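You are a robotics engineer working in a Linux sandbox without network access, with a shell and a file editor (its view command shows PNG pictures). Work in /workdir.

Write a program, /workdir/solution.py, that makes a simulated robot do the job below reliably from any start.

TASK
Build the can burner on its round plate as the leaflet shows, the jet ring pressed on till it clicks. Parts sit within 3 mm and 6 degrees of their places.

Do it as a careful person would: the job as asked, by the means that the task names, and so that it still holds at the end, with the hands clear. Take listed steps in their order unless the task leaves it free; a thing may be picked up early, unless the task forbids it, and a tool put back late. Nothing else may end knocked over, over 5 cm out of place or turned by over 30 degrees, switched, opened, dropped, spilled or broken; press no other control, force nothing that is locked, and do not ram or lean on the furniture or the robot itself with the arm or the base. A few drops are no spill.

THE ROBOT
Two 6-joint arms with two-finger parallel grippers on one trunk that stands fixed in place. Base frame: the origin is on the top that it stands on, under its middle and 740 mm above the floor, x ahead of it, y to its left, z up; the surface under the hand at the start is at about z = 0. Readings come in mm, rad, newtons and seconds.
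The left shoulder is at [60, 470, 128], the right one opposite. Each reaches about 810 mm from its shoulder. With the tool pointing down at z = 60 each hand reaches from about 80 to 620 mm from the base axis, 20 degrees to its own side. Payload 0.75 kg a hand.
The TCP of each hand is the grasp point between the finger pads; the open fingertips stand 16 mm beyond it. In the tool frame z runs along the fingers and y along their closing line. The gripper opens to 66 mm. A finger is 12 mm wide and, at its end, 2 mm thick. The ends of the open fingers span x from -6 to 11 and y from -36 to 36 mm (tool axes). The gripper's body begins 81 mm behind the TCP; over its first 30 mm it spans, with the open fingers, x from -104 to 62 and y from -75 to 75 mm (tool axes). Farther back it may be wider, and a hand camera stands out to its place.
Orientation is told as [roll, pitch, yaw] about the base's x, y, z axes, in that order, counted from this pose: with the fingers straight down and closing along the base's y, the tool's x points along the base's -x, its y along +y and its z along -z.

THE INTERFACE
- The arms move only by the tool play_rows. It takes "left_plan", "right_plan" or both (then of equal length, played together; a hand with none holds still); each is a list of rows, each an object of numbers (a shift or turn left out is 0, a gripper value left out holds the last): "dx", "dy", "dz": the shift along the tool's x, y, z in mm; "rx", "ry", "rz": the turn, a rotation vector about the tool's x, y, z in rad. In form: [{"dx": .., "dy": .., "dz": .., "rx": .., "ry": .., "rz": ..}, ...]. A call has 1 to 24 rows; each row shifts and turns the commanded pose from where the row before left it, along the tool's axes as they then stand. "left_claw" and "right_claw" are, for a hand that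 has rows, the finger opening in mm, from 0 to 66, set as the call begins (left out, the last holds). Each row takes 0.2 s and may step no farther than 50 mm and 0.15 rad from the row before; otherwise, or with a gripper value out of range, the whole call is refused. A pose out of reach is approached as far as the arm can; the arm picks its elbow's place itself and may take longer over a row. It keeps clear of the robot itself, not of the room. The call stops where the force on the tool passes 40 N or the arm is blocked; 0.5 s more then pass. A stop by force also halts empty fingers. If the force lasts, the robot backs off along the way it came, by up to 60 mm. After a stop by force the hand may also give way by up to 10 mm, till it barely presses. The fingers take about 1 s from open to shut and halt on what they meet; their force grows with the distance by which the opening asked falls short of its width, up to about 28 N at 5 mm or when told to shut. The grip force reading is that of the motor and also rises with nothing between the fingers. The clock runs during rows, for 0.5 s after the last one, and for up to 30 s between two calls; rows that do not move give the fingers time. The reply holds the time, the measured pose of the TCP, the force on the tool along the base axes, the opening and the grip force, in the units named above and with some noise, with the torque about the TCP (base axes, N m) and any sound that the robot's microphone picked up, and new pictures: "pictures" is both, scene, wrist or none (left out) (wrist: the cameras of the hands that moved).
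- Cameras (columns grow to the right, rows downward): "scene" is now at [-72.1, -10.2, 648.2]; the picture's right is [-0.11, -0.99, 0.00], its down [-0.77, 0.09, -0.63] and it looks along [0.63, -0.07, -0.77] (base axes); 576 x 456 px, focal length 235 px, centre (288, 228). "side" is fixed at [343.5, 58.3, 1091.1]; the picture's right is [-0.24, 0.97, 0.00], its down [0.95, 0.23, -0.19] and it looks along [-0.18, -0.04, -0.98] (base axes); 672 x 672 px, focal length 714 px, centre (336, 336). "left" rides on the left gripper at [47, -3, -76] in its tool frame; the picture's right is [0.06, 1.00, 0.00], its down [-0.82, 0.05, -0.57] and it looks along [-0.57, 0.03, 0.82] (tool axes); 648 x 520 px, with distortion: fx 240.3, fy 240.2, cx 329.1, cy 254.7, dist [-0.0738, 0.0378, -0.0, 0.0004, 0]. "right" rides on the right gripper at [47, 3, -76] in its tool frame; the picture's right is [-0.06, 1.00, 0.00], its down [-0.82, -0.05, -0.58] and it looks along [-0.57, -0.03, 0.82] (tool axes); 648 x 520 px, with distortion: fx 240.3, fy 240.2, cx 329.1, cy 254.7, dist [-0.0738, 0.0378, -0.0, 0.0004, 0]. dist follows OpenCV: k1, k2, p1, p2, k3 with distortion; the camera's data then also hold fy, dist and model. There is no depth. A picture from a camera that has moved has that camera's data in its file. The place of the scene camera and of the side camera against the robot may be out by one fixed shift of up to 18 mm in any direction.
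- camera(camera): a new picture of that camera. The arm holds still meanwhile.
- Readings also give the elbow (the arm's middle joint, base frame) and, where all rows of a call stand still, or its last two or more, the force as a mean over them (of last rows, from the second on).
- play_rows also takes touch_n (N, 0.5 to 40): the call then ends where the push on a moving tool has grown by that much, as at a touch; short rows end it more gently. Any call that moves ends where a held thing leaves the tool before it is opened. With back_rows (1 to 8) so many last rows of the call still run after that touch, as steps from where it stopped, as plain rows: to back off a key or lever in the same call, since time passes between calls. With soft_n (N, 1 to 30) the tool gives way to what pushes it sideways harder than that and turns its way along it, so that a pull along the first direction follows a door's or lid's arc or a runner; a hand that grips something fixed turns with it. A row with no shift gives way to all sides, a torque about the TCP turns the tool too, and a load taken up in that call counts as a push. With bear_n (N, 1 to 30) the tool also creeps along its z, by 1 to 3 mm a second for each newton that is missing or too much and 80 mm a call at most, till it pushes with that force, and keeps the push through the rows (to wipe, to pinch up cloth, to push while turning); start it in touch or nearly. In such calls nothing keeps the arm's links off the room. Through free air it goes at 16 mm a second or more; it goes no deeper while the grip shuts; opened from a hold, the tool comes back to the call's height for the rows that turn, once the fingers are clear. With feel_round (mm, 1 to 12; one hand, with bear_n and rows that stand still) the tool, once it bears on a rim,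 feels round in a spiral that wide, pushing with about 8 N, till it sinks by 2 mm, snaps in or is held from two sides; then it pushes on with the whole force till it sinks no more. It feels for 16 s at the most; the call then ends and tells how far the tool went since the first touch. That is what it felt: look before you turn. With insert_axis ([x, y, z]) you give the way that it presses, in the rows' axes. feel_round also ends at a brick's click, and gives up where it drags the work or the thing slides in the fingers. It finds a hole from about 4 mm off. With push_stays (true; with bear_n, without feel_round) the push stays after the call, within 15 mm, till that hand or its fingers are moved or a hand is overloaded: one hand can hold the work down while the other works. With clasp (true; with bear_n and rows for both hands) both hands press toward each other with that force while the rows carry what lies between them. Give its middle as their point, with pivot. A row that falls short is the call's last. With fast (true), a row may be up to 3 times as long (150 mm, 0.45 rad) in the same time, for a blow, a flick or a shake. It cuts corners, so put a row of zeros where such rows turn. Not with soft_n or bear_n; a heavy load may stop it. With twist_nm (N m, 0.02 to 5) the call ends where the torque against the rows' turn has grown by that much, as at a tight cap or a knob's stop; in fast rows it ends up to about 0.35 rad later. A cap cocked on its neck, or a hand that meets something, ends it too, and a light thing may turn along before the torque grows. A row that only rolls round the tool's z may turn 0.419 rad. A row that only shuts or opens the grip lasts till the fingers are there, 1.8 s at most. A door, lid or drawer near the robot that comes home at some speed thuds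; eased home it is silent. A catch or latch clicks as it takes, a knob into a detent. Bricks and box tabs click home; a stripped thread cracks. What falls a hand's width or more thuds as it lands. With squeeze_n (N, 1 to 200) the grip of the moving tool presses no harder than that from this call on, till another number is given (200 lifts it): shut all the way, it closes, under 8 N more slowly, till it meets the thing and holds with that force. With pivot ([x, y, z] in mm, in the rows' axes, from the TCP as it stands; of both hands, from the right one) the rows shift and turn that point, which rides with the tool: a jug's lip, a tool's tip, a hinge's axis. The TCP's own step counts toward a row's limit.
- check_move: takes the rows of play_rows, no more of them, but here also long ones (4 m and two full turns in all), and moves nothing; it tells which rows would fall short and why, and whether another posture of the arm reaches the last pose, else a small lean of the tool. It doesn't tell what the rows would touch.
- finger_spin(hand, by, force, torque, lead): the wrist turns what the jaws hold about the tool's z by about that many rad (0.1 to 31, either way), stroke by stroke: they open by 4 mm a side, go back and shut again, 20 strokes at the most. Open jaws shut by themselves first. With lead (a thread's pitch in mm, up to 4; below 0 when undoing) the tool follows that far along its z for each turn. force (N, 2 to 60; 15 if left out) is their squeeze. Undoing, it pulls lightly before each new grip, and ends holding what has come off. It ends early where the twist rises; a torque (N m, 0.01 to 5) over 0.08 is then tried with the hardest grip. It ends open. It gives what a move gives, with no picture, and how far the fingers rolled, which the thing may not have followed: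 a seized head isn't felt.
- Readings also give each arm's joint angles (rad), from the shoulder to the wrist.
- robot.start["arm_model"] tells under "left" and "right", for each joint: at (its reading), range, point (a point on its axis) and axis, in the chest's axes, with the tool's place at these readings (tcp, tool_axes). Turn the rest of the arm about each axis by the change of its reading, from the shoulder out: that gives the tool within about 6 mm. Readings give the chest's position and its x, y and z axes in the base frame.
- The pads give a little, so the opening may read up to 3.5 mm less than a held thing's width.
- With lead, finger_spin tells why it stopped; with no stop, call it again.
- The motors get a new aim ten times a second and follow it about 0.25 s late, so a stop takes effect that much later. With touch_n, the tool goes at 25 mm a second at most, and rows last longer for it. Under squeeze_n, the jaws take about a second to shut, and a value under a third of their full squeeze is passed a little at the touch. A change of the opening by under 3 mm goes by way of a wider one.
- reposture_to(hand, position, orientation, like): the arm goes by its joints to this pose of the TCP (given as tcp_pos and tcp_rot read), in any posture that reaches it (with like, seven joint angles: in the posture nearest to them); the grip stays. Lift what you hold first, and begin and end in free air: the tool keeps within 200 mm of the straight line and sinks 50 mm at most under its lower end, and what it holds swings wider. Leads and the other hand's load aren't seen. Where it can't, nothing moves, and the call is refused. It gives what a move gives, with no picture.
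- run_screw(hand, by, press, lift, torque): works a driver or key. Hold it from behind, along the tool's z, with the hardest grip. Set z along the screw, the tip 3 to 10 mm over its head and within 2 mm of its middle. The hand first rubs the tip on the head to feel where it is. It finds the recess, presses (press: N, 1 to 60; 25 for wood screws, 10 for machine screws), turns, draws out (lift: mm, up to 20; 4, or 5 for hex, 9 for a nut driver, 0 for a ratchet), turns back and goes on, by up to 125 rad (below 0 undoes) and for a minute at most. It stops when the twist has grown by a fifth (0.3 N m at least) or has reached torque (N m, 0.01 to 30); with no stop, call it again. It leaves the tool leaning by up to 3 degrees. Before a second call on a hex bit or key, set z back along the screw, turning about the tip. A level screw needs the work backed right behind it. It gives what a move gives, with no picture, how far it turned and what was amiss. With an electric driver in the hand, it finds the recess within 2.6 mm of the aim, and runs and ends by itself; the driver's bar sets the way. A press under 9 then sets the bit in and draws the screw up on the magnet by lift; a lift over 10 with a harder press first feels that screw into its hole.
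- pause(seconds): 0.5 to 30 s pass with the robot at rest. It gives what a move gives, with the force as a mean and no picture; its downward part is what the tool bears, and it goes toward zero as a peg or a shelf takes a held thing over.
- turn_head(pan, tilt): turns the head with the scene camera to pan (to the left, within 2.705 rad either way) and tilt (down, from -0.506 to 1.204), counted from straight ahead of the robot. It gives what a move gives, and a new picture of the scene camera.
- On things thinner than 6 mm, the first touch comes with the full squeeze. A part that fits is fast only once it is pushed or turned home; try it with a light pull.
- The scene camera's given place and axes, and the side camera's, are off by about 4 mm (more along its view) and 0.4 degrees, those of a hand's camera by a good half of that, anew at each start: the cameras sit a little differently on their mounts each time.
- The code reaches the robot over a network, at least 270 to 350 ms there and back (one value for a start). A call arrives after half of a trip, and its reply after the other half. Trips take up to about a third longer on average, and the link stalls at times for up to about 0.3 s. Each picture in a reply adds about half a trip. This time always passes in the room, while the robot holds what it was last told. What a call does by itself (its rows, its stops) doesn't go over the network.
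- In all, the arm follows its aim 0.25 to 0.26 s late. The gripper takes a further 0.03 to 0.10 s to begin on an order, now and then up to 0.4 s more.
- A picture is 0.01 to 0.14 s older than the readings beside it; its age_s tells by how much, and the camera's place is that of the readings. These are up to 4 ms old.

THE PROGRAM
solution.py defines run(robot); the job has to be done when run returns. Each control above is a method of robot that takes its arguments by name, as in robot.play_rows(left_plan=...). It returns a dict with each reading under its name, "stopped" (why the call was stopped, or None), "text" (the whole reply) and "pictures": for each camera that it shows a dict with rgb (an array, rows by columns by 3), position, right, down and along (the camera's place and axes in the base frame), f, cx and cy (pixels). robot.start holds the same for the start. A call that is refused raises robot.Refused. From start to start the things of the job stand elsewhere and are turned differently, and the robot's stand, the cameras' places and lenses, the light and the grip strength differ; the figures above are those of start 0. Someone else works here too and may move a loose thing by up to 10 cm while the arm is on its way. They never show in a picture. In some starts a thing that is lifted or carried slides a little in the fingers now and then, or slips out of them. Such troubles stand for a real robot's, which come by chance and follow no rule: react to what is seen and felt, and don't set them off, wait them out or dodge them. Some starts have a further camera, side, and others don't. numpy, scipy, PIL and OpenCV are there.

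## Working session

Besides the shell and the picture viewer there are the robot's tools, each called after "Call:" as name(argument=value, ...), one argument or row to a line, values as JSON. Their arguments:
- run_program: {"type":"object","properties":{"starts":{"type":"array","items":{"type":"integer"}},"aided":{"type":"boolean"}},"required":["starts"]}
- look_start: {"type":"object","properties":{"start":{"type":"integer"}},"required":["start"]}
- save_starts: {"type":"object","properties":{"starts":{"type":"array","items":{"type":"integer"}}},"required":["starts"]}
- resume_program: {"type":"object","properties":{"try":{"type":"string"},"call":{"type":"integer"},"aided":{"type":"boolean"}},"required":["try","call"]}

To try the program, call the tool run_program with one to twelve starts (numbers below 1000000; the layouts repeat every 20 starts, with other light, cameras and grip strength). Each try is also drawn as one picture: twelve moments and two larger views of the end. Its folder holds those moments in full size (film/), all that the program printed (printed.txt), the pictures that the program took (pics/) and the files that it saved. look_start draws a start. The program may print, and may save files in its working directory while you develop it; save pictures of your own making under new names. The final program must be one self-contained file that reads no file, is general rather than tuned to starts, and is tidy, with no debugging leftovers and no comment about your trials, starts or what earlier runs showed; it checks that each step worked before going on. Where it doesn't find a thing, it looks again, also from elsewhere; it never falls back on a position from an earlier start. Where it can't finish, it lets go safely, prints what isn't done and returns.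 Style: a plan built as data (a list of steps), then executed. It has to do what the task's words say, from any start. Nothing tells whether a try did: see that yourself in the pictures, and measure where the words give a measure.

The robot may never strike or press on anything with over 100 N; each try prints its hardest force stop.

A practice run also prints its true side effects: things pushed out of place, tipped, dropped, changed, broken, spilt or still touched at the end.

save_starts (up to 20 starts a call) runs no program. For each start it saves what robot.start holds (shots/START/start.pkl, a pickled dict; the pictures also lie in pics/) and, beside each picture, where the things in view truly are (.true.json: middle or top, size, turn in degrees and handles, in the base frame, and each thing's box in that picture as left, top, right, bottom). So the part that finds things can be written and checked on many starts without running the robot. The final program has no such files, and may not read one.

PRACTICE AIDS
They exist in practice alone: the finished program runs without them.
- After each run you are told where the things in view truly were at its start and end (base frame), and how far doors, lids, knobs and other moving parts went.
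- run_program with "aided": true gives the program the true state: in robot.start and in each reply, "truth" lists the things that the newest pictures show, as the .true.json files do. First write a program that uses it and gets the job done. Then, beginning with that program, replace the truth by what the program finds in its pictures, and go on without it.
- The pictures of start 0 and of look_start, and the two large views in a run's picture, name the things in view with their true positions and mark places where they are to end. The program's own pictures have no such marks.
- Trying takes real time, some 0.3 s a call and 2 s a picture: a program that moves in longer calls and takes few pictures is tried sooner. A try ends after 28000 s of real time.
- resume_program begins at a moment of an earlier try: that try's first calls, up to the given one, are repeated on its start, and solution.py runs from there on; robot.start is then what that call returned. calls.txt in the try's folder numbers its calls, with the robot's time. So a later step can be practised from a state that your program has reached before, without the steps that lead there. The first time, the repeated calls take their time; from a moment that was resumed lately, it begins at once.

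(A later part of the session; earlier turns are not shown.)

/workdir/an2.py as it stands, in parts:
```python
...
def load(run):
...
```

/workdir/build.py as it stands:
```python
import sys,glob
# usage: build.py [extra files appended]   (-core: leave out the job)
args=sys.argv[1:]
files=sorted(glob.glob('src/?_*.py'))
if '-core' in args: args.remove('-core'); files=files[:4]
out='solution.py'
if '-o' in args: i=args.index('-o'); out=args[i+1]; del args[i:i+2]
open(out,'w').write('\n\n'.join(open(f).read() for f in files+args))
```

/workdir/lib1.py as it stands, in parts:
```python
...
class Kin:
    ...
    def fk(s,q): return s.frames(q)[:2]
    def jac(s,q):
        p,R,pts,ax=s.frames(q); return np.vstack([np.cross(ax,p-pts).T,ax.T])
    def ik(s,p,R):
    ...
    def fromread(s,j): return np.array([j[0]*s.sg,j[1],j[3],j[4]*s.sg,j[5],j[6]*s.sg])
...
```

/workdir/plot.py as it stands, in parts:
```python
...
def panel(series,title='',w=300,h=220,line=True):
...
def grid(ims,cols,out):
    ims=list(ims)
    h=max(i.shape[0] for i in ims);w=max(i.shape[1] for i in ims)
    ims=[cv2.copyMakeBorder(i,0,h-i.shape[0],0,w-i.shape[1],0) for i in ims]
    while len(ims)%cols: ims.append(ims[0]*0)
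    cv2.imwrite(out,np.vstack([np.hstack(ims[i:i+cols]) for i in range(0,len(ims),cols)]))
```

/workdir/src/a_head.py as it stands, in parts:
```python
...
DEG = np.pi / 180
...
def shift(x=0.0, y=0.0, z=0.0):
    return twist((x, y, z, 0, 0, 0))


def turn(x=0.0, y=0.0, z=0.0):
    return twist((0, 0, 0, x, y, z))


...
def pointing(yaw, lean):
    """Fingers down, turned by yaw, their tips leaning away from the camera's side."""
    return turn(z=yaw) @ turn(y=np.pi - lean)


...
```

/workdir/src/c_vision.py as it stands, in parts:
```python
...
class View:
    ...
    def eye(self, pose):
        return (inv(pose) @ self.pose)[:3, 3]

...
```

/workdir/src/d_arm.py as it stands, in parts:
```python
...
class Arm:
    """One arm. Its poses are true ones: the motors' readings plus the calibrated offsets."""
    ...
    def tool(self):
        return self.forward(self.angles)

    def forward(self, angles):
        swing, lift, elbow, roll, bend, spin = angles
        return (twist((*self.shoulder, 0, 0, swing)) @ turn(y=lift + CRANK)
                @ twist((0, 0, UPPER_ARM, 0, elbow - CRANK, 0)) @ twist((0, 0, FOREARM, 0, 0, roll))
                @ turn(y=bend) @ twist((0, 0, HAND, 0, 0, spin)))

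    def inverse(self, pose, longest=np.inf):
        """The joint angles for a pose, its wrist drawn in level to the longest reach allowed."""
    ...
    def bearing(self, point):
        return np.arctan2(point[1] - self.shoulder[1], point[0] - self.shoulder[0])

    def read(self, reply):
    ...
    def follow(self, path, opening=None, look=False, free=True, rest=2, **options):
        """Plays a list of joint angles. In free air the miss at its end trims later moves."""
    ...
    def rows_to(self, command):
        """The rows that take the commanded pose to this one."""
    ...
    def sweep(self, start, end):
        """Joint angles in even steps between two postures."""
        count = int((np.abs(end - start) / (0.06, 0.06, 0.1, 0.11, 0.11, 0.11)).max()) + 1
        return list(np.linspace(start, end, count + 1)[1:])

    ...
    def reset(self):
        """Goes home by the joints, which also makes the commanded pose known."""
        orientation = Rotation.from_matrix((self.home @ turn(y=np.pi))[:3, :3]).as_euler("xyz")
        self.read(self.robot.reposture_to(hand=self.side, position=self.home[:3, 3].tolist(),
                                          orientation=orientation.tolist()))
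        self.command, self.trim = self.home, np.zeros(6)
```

View /workdir/v/a.png

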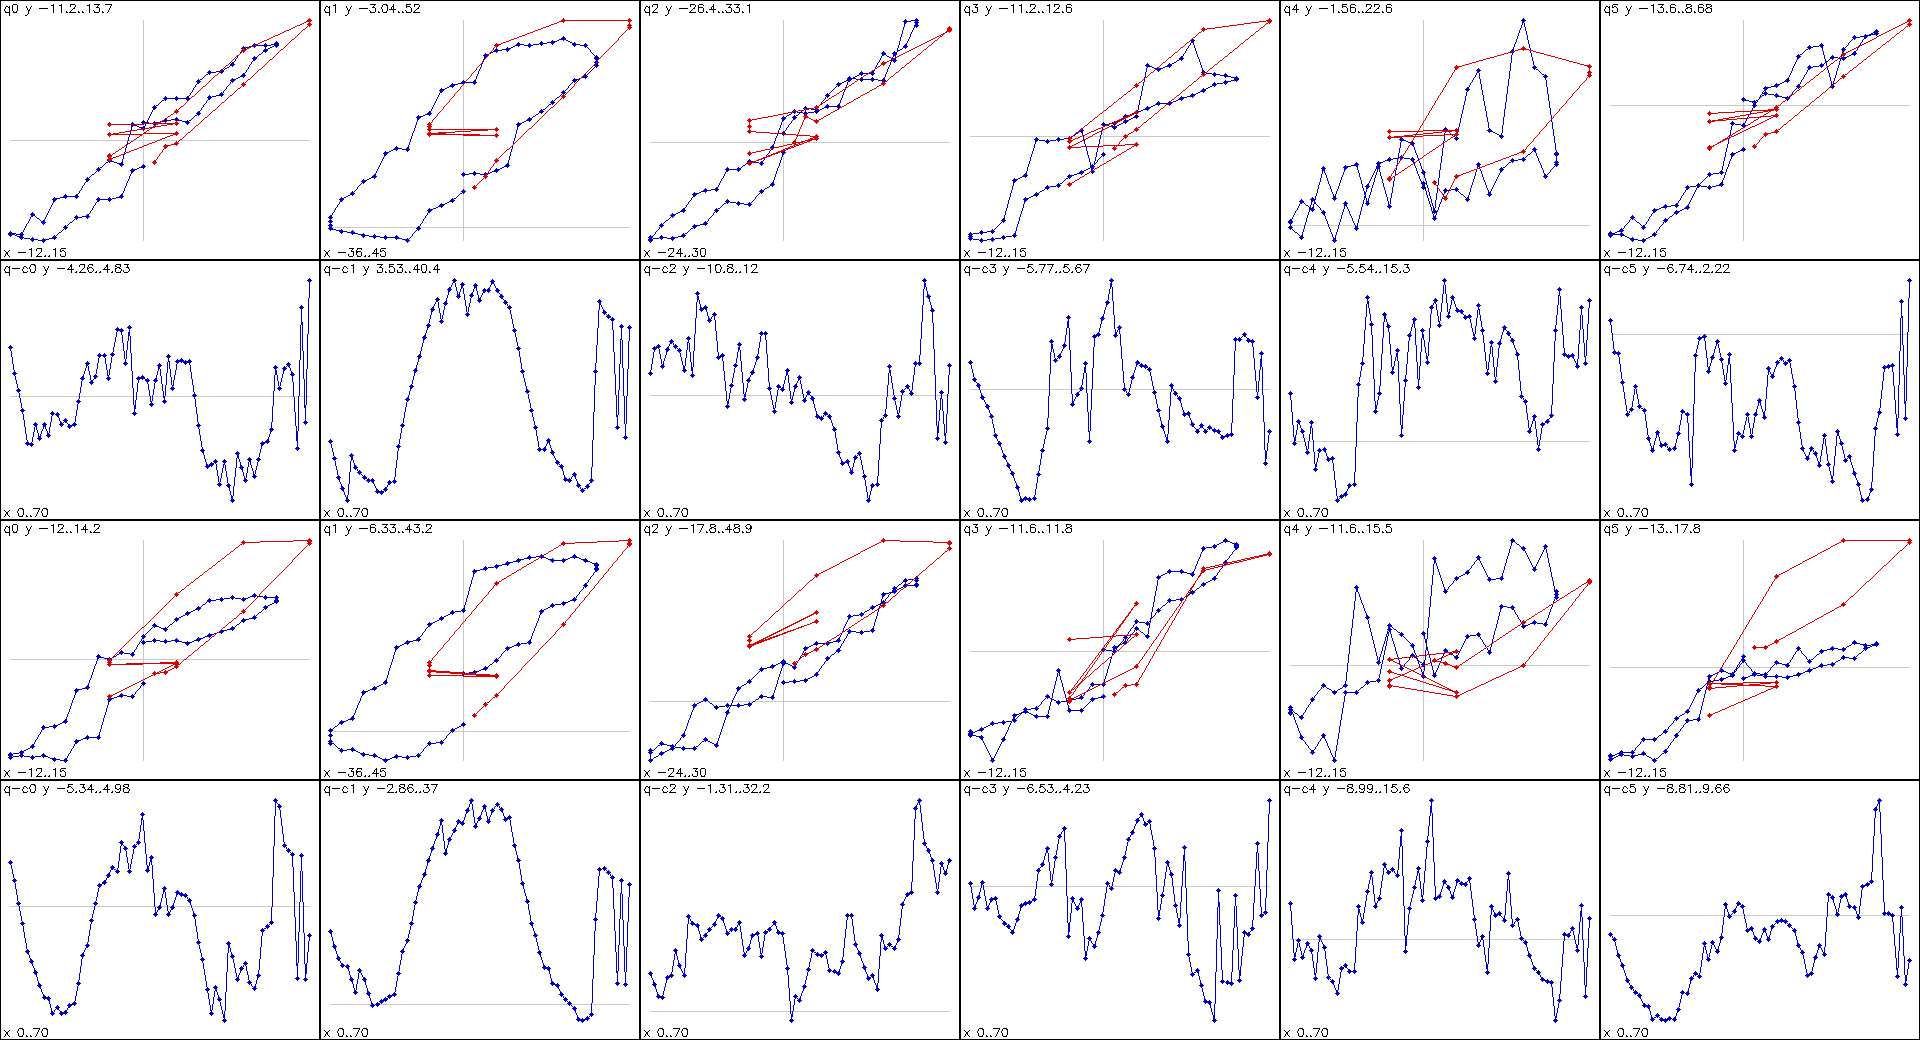

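```bash
cd /workdir && python3 - <<'E'
from res import *
K=Kin('right');c=np.array([300,30,120.]);q0=K.ik(c,tool(np.degrees(np.arctan2(500,240)),15));J=K.jac(q0);Rt=K.fk(q0)[1]
B=np.kron(np.eye(2),Rt.T)
ims=[]
for s in 1,3:
    L=pickle.load(open(f'runs/007_start{s}/log.pkl','rb'))
    C=np.array([l[0] for l in L]);Q=np.array([l[1] for l in L]);Qr=np.array([(K.fromread(l[3])-q0)*1000 for l in L])
    print('read-fine',(Qr-Q).mean(0),(Qr-Q).std(0))
    pl=np.array([2.3,16,4,2,4,2]);m=np.zeros(6);M=[]
    for x in C: m=np.clip(m,x-pl,x+pl);M.append(m)
    E=(Q-np.array(M))@J.T@B.T*[1e-3,1e-3,1e-3,1,1,1]
    for j in range(6): ims.append(panel([(np.arange(len(C)),E[:,j])],f'e{j}',320,260))
    if s==1:
        for i in range(16,42): print(C[i,0],Q[i]-C[i],(Q[i]-Q[i-1]),E[i]-E[i-1],L[i][2])
grid(ims,6,'v/a.png')
E
sed -n 1,12p runs/007_start1/calls.txt | cut -c1-250
```

```text
read-fine [ 0.62 -2.05  3.2   0.34 -0.5   0.98] [0.58 0.69 0.99 0.57 0.77 0.68]
11.0 [-0.19 12.56  3.92 -4.42  5.41 -4.04] [-0.05  3.02 -6.52  0.26  8.51 -0.39] [ 0.09  0.02 -0.19 -0.23  5.   -0.24] 37.2
10.0 [ 0.74 15.96  4.17 -3.21  7.35 -3.12] [-0.06  0.4  -1.75  0.21  0.94 -0.08] [-0.3   0.   -0.27 -0.18 -0.41  0.06] 38.9
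9.0 [ 1.4  20.42 -1.18 -2.03 13.62 -3.27] [-0.35  1.46 -7.35  0.18  5.27 -1.15] [-1.05 -0.16 -1.25 -0.08 -0.62 -0.75] 40.5
8.0 [ 0.6  22.52  1.06  2.46 11.11 -6.11] [-1.8  -0.9   0.24  3.49 -3.51 -3.83] [-0.76 -0.36 -0.42 -2.75 -4.18 -0.74] 42.2
7.0 [ 0.84 25.22  3.15  1.49  2.84 -0.86] [-0.76 -0.3   0.09 -1.97 -9.27  4.25] [-1.23 -0.38  0.42  0.98 -7.47  5.22] 43.9
6.0 [ 1.72 27.54  5.31  1.69  4.53 -0.14] [-0.11 -0.68  0.16 -0.8   0.69 -0.29] [ 0.72  0.53  0.23 -0.41  2.17 -0.06] 45.5
5.0 [ 1.7  30.81 -0.38  2.27 12.06 -0.07] [-1.02  0.27 -7.69 -0.42  6.53 -0.92] [-0.46  0.1  -1.43 -0.53  1.11  0.32] 47.2
4.0 [ 0.78 32.69  1.61  3.74 10.94 -1.5 ] [-1.92 -1.12 -0.01  0.48 -2.12 -2.43] [ 0.04 -0.24 -0.05 -1.12 -1.25  0.04] 48.9
3.0 [ 1.73 35.49  2.37 -0.83  6.58 -0.94] [-0.04 -0.2  -1.24 -5.57 -5.36 -0.44] [-0.66 -0.31  0.1   3.96 -3.81 -2.15] 50.6
2.0 [ 2.81 37.14  3.91 -0.29  8.6  -0.29] [ 0.07 -1.34 -0.45 -0.47  1.03 -0.35] [ 0.69  0.69 -0.29 -0.77  2.23 -0.18] 52.2
1.0 [ 2.74 33.35  6.4   0.04  0.53 -1.02] [-1.06 -6.79  0.49 -0.66 -9.07 -1.73] [ -1.7    0.03  -2.4   -0.29 -11.37  -0.54] 53.9
0.0 [ 1.39 36.38  6.48  1.34  5.81 -1.99] [-2.35  0.03 -1.92  0.29  4.28 -1.97] [ 1.54 -0.51  1.64 -0.84  8.38  0.84] 55.6
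-1.0 [ 2.89 38.75  0.71 -2.74 10.08 -0.8 ] [ 0.5  -0.62 -7.77 -5.08  3.27  0.19] [-0.62  0.08 -0.33  3.37  0.87 -1.85] 57.2
-2.0 [-0.69 40.39 -1.67  2.72 11.54 -4.74] [-4.58 -1.37 -4.38  4.46  0.46 -4.94] [-0.21 -0.98  0.21 -4.1   0.72  1.65] 58.9
-3.0 [ 0.74 37.67  0.97  2.82  5.17 -4.02] [ 0.43 -5.72  0.64 -0.89 -7.37 -0.28] [-0.85  0.81 -0.72 -0.47 -6.46 -0.62] 60.6
-4.0 [ 0.8  39.71  0.61  3.67 10.49 -4.15] [-0.94 -0.96 -2.35 -0.15  4.32 -1.13] [ 1.26  0.19  0.99 -0.79  7.01  0.14] 62.3
-5.0 [ 0.67 34.63  2.65  4.52  7.48 -3.26] [-1.14 -8.09  0.03 -0.15 -4.01 -0.11] [-0.73  0.08 -2.15 -0.75 -6.06  1.35] 64.0
-6.0 [-0.29 37.78 -0.72  5.67 12.74 -4.16] [-1.96  0.15 -5.37  0.15  4.26 -1.9 ] [ 0.46 -0.32  0.75 -0.81  5.04  0.47] 65.6
-7.0 [ 0.67 39.5   0.98  2.79 13.36 -3.27] [-0.04 -1.28 -0.29 -3.88 -0.38 -0.11] [ 0.92  0.    1.39  2.41  4.04 -1.16] 67.3
-8.0 [ 1.31 36.92  1.9   3.23 11.01 -2.69] [-0.36 -5.57 -1.08 -0.56 -3.35 -0.42] [-0.57  0.43 -1.12 -0.57 -4.01  0.14] 69.0
-9.0 [-0.21 38.67 -0.48 -0.02 15.31 -3.38] [-2.51 -1.26 -4.38 -4.25  3.3  -1.69] [ 0.37 -1.44  0.27  3.38  3.67 -0.49] 70.6
-10.0 [ 1.66 38.58  0.34 -0.26 11.82 -1.4 ] [ 0.87 -3.09 -1.17 -1.24 -4.49  0.98] [-0.45  0.99  0.18 -0.26 -2.76  0.08] 72.3
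-11.0 [ 0.36 40.09 -0.31  0.62 13.63 -1.72] [-2.29 -1.48 -2.66 -0.12  0.81 -1.32] [ 0.38 -0.56  0.63 -0.48  2.68  1.28] 74.0
-12.0 [ 1.46 38.59 -2.14  1.38 12.44 -1.13] [ 0.1  -4.51 -3.83 -0.24 -2.2  -0.41] [-1.05  0.75 -1.31 -0.98 -4.53 -0.17] 75.6
-12.0 [ 1.49 37.7  -2.37  1.22 12.33 -0.99] [ 0.03 -0.88 -0.23 -0.16 -0.11  0.14] [-0.23 -0.01 -0.53  0.14 -1.22  0.05] 77.3
-12.0 [ 1.43 36.56 -1.82  1.18 11.8  -1.2 ] [-0.06 -1.14  0.55 -0.04 -0.53 -0.21] [-0.1  -0.04 -0.46  0.05 -1.12 -0.17] 78.9
read-fine [ 0.54  1.03 -2.34  0.34  1.28 -0.09] [0.49 0.69 0.98 0.61 0.77 0.6 ]
1 2.4 s reposture_to
2 4.5 s reposture_to
3 9.1 s play_rows
4 10.6 s play_rows
5 12.2 s play_rows
6 13.9 s play_rows
7 15.5 s play_rows
8 17.2 s play_rows
9 18.9 s play_rows
10 20.5 s play_rows
11 22.2 s play_rows
12 23.9 s play_rows
```

View /workdir/v/a.png

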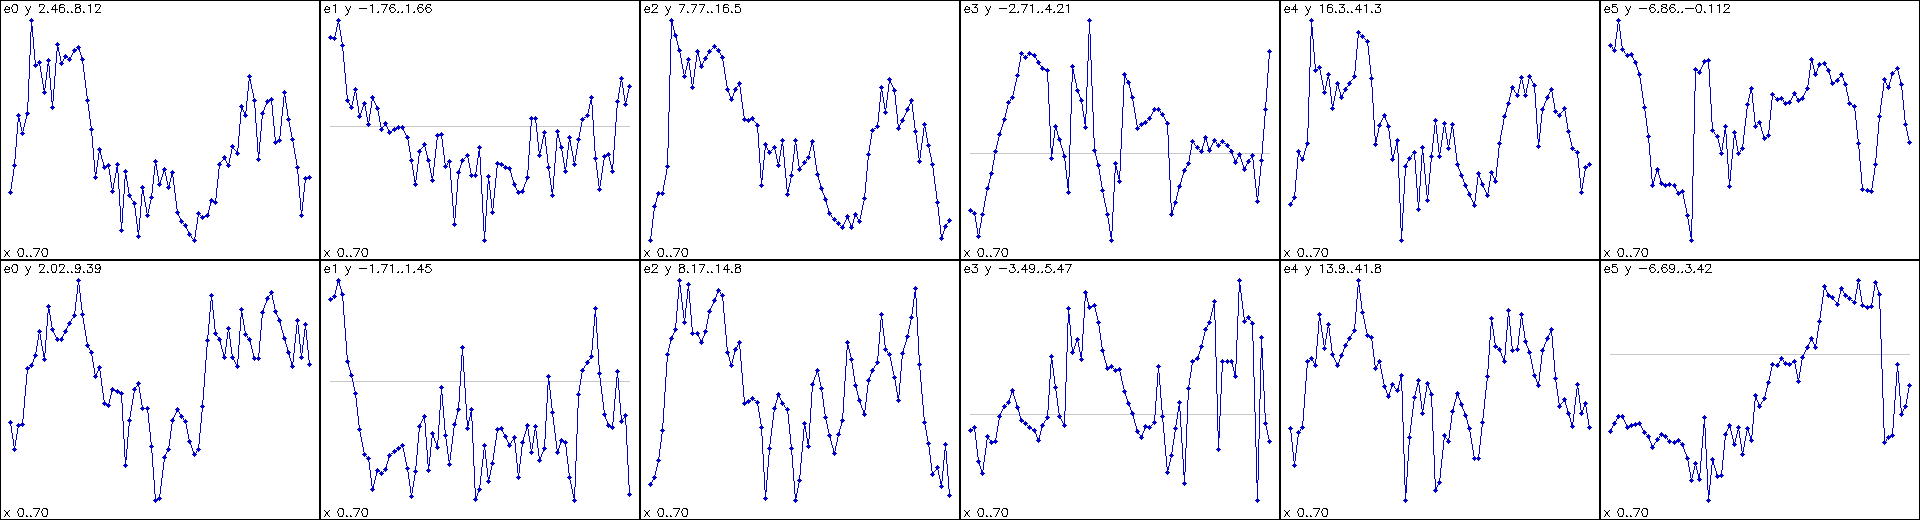

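```bash
cd /workdir && cat > t1.py <<'E'
import pickle
np.set_printoptions(precision=2,suppress=True,linewidth=200)
def run(robot):
    L,R=Arm(robot,'left'),Arm(robot,'right')
    for A in L,R: A.reset()
    A=R;c=(300,30);rng=np.random.default_rng(0)
    P=pointing(A.bearing(c),15*DEG)
    q0=A.inverse(shift(*c,120)@P); up=(A.inverse(shift(*c,121)@P)-q0)*1000; print(up)
    A.follow(A.sweep(A.angles,q0))
    d=np.array([10,-50,-20,14,20,12.]);v=up*12+[0,-30,0,0,0,0];pl=np.array([2.5,16,6,3,5,3])
    modes={'1row':[d,d,0*d],'4row':[d*k for k in(1,1,.75,.5,.25,0)],'decel':[d*k for k in(1,1,.55,.3,.14,.05,.01,0)],
      'dither':[pl*k for k in(2,-1.8,1.6,-1.4,1.2,-1,.8,0)],'vert3':[v*k for k in (1,1,.5,.25,0)],'vert10':[v*k for k in (1,1,*np.linspace(.5,0,10))]}
    for name,seq in modes.items():
        E=[];X=[]
        for i in range(10):
            g=q0+rng.normal(0,.002,6);rows=[]
            for s in seq: rows+=A.rows_to(A.forward(g+s/1000))
            A.read(robot.play_rows(right_plan=rows+[{}]*2,pictures='wrist'))
            E.append((A.motors-g)*1000);X.append(turn(z=-A.bearing(c))[:3,:3]@(A.tool-A.forward(g))[:3,3])
        E=np.array(E[1:]);X=np.array(X[1:])
        print('%6s'%name,'mean',E.mean(0),'sd',E.std(0),'rad,tan,z sd',X.std(0))
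E
python3 build.py -core t1.py
```

```text
(no output)
```

Call:
run_program(
  starts=[1,3],
)

```text
start 1: the program ran to its end; ended at 181 s after 63 calls; force stops 0; side effects: none; picture: runs/008_start1/film.png
truly, at the start (base frame, mm): blue fuel cup middle [385.0, -42.0, 18.0], turned 84.0 degrees; black felt wick middle [339.0, 301.0, 22.0], turned -51.0 degrees; copper inner wall middle [213.0, 198.0, 26.0], turned 108.0 degrees; brass filler plug middle [156.0, 10.0, 19.0], turned 16.0 degrees; steel pot support middle [305.0, -170.0, 48.0], turned -90.0 degrees; brass pot support middle [380.0, -170.0, 48.0], turned -90.0 degrees; red jet ring middle [207.0, -233.0, 24.0], turned -112.0 degrees; can burner board middle [294.0, 30.0, 12.0], turned -90.0 degrees; steel priming plate middle [259.0, 30.0, 20.0], turned -90.0 degrees; can burner leaflet middle [566.0, 35.0, 133.0], turned -89.0 degrees
truly, at the end (base frame, mm): blue fuel cup middle [385.0, -42.0, 18.0], turned 84.0 degrees; black felt wick middle [339.0, 301.0, 22.0], turned -51.0 degrees; copper inner wall middle [213.0, 198.0, 26.0], turned 108.0 degrees; brass filler plug middle [156.0, 10.0, 19.0], turned 16.0 degrees; steel pot support middle [305.0, -170.0, 48.0], turned -90.0 degrees; brass pot support middle [380.0, -170.0, 48.0], turned -90.0 degrees; red jet ring middle [207.0, -233.0, 24.0], turned -112.0 degrees; steel priming plate middle [259.0, 30.0, 20.0], turned -90.0 degrees; can burner board middle [294.0, 30.0, 12.0], turned -90.0 degrees; can burner leaflet middle [566.0, 35.0, 133.0], turned -89.0 degrees
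[ 0.   -0.54 -2.45 -0.    2.99  0.  ]
  1row mean [-0.11  7.37  0.41  2.46  4.87 -0.82] sd [1.02 2.68 4.77 1.84 3.82 2.52] rad,tan,z sd [0.48 0.51 0.85]
  4row mean [1.28 4.91 4.44 0.95 2.53 1.4 ] sd [1.29 3.25 3.61 1.71 2.66 2.93] rad,tan,z sd [0.64 0.61 0.96]
 decel mean [ 1.28  5.08  5.69 -0.13  0.12 -0.82] sd [1.07 1.95 3.09 1.6  2.95 2.02] rad,tan,z sd [0.39 0.7  0.81]
dither mean [ 0.49 20.61 11.44 -2.06 -1.4   0.21] sd [1.82 1.76 3.62 0.88 3.09 2.81] rad,tan,z sd [0.49 0.89 1.55]
 vert3 mean [ 0.55  3.28  7.63 -0.34 -2.24 -1.81] sd [1.25 2.21 4.09 1.04 4.35 1.5 ] rad,tan,z sd [0.36 0.75 0.97]
vert10 mean [-1.22  4.83 -3.25 -0.15  9.4  -0.1 ] sd [0.73 2.53 7.62 0.93 7.11 2.45] rad,tan,z sd [0.53 0.43 1.09]

start 3: the program ran to its end; ended at 180 s after 63 calls; force stops 0; side effects: none; picture: runs/008_start3/film.png
truly, at the start (base frame, mm): blue fuel cup middle [150.0, 141.0, 9.0], turned 158.0 degrees; black felt wick middle [370.0, 279.0, 22.0], turned 89.0 degrees; copper inner wall middle [341.0, 348.0, 26.0], turned 104.0 degrees; brass filler plug middle [180.0, -110.0, 14.0], turned 51.0 degrees; steel pot support middle [355.0, -170.0, 48.0], turned -90.0 degrees; brass pot support middle [430.0, -170.0, 48.0], turned -90.0 degrees; red jet ring middle [160.0, 35.0, 15.0], turned -71.0 degrees; steel priming plate middle [309.0, 30.0, 20.0], turned -90.0 degrees; can burner board middle [344.0, 30.0, 12.0], turned -90.0 degrees; can burner leaflet middle [610.0, -46.0, 133.0], turned -89.0 degrees
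truly, at the end (base frame, mm): blue fuel cup middle [150.0, 141.0, 9.0], turned 158.0 degrees; black felt wick middle [370.0, 279.0, 22.0], turned 89.0 degrees; copper inner wall middle [341.0, 348.0, 26.0], turned 104.0 degrees; brass filler plug middle [180.0, -110.0, 14.0], turned 51.0 degrees; steel pot support middle [355.0, -170.0, 48.0], turned -90.0 degrees; brass pot support middle [430.0, -170.0, 48.0], turned -90.0 degrees; red jet ring middle [160.0, 35.0, 15.0], turned -71.0 degrees; steel priming plate middle [309.0, 30.0, 20.0], turned -90.0 degrees; can burner board middle [344.0, 30.0, 12.0], turned -90.0 degrees; can burner leaflet middle [610.0, -46.0, 133.0], turned -89.0 degrees
[ 0.   -0.54 -2.45 -0.    2.99  0.  ]
  1row mean [-0.18  3.7   6.12  0.75  3.    0.11] sd [1.65 5.17 9.94 1.78 5.24 2.73] rad,tan,z sd [1.56 0.84 1.42]
  4row mean [ 0.92  3.42  8.43  0.41 -0.37  0.48] sd [1.06 3.94 2.73 1.84 3.15 3.12] rad,tan,z sd [0.7  0.49 1.76]
 decel mean [ 1.98  0.28 14.61 -0.38 -4.45  0.5 ] sd [1.53 2.43 4.4  2.1  4.06 2.5 ] rad,tan,z sd [0.64 0.6  1.45]
dither mean [ 0.88 16.38 18.79 -2.14 -3.62  2.56] sd [1.39 2.31 2.44 2.22 3.41 3.85] rad,tan,z sd [0.49 0.5  1.42]
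 vert3 mean [ 0.28 -2.18 17.33 -1.9  -5.72  0.72] sd [2.14 3.17 4.84 1.65 5.33 2.65] rad,tan,z sd [0.44 0.98 1.96]
vert10 mean [-1.17  2.19  2.87 -1.36  9.02  0.28] sd [1.   1.54 4.32 1.73 4.47 2.54] rad,tan,z sd [0.59 0.6  1.58]
```

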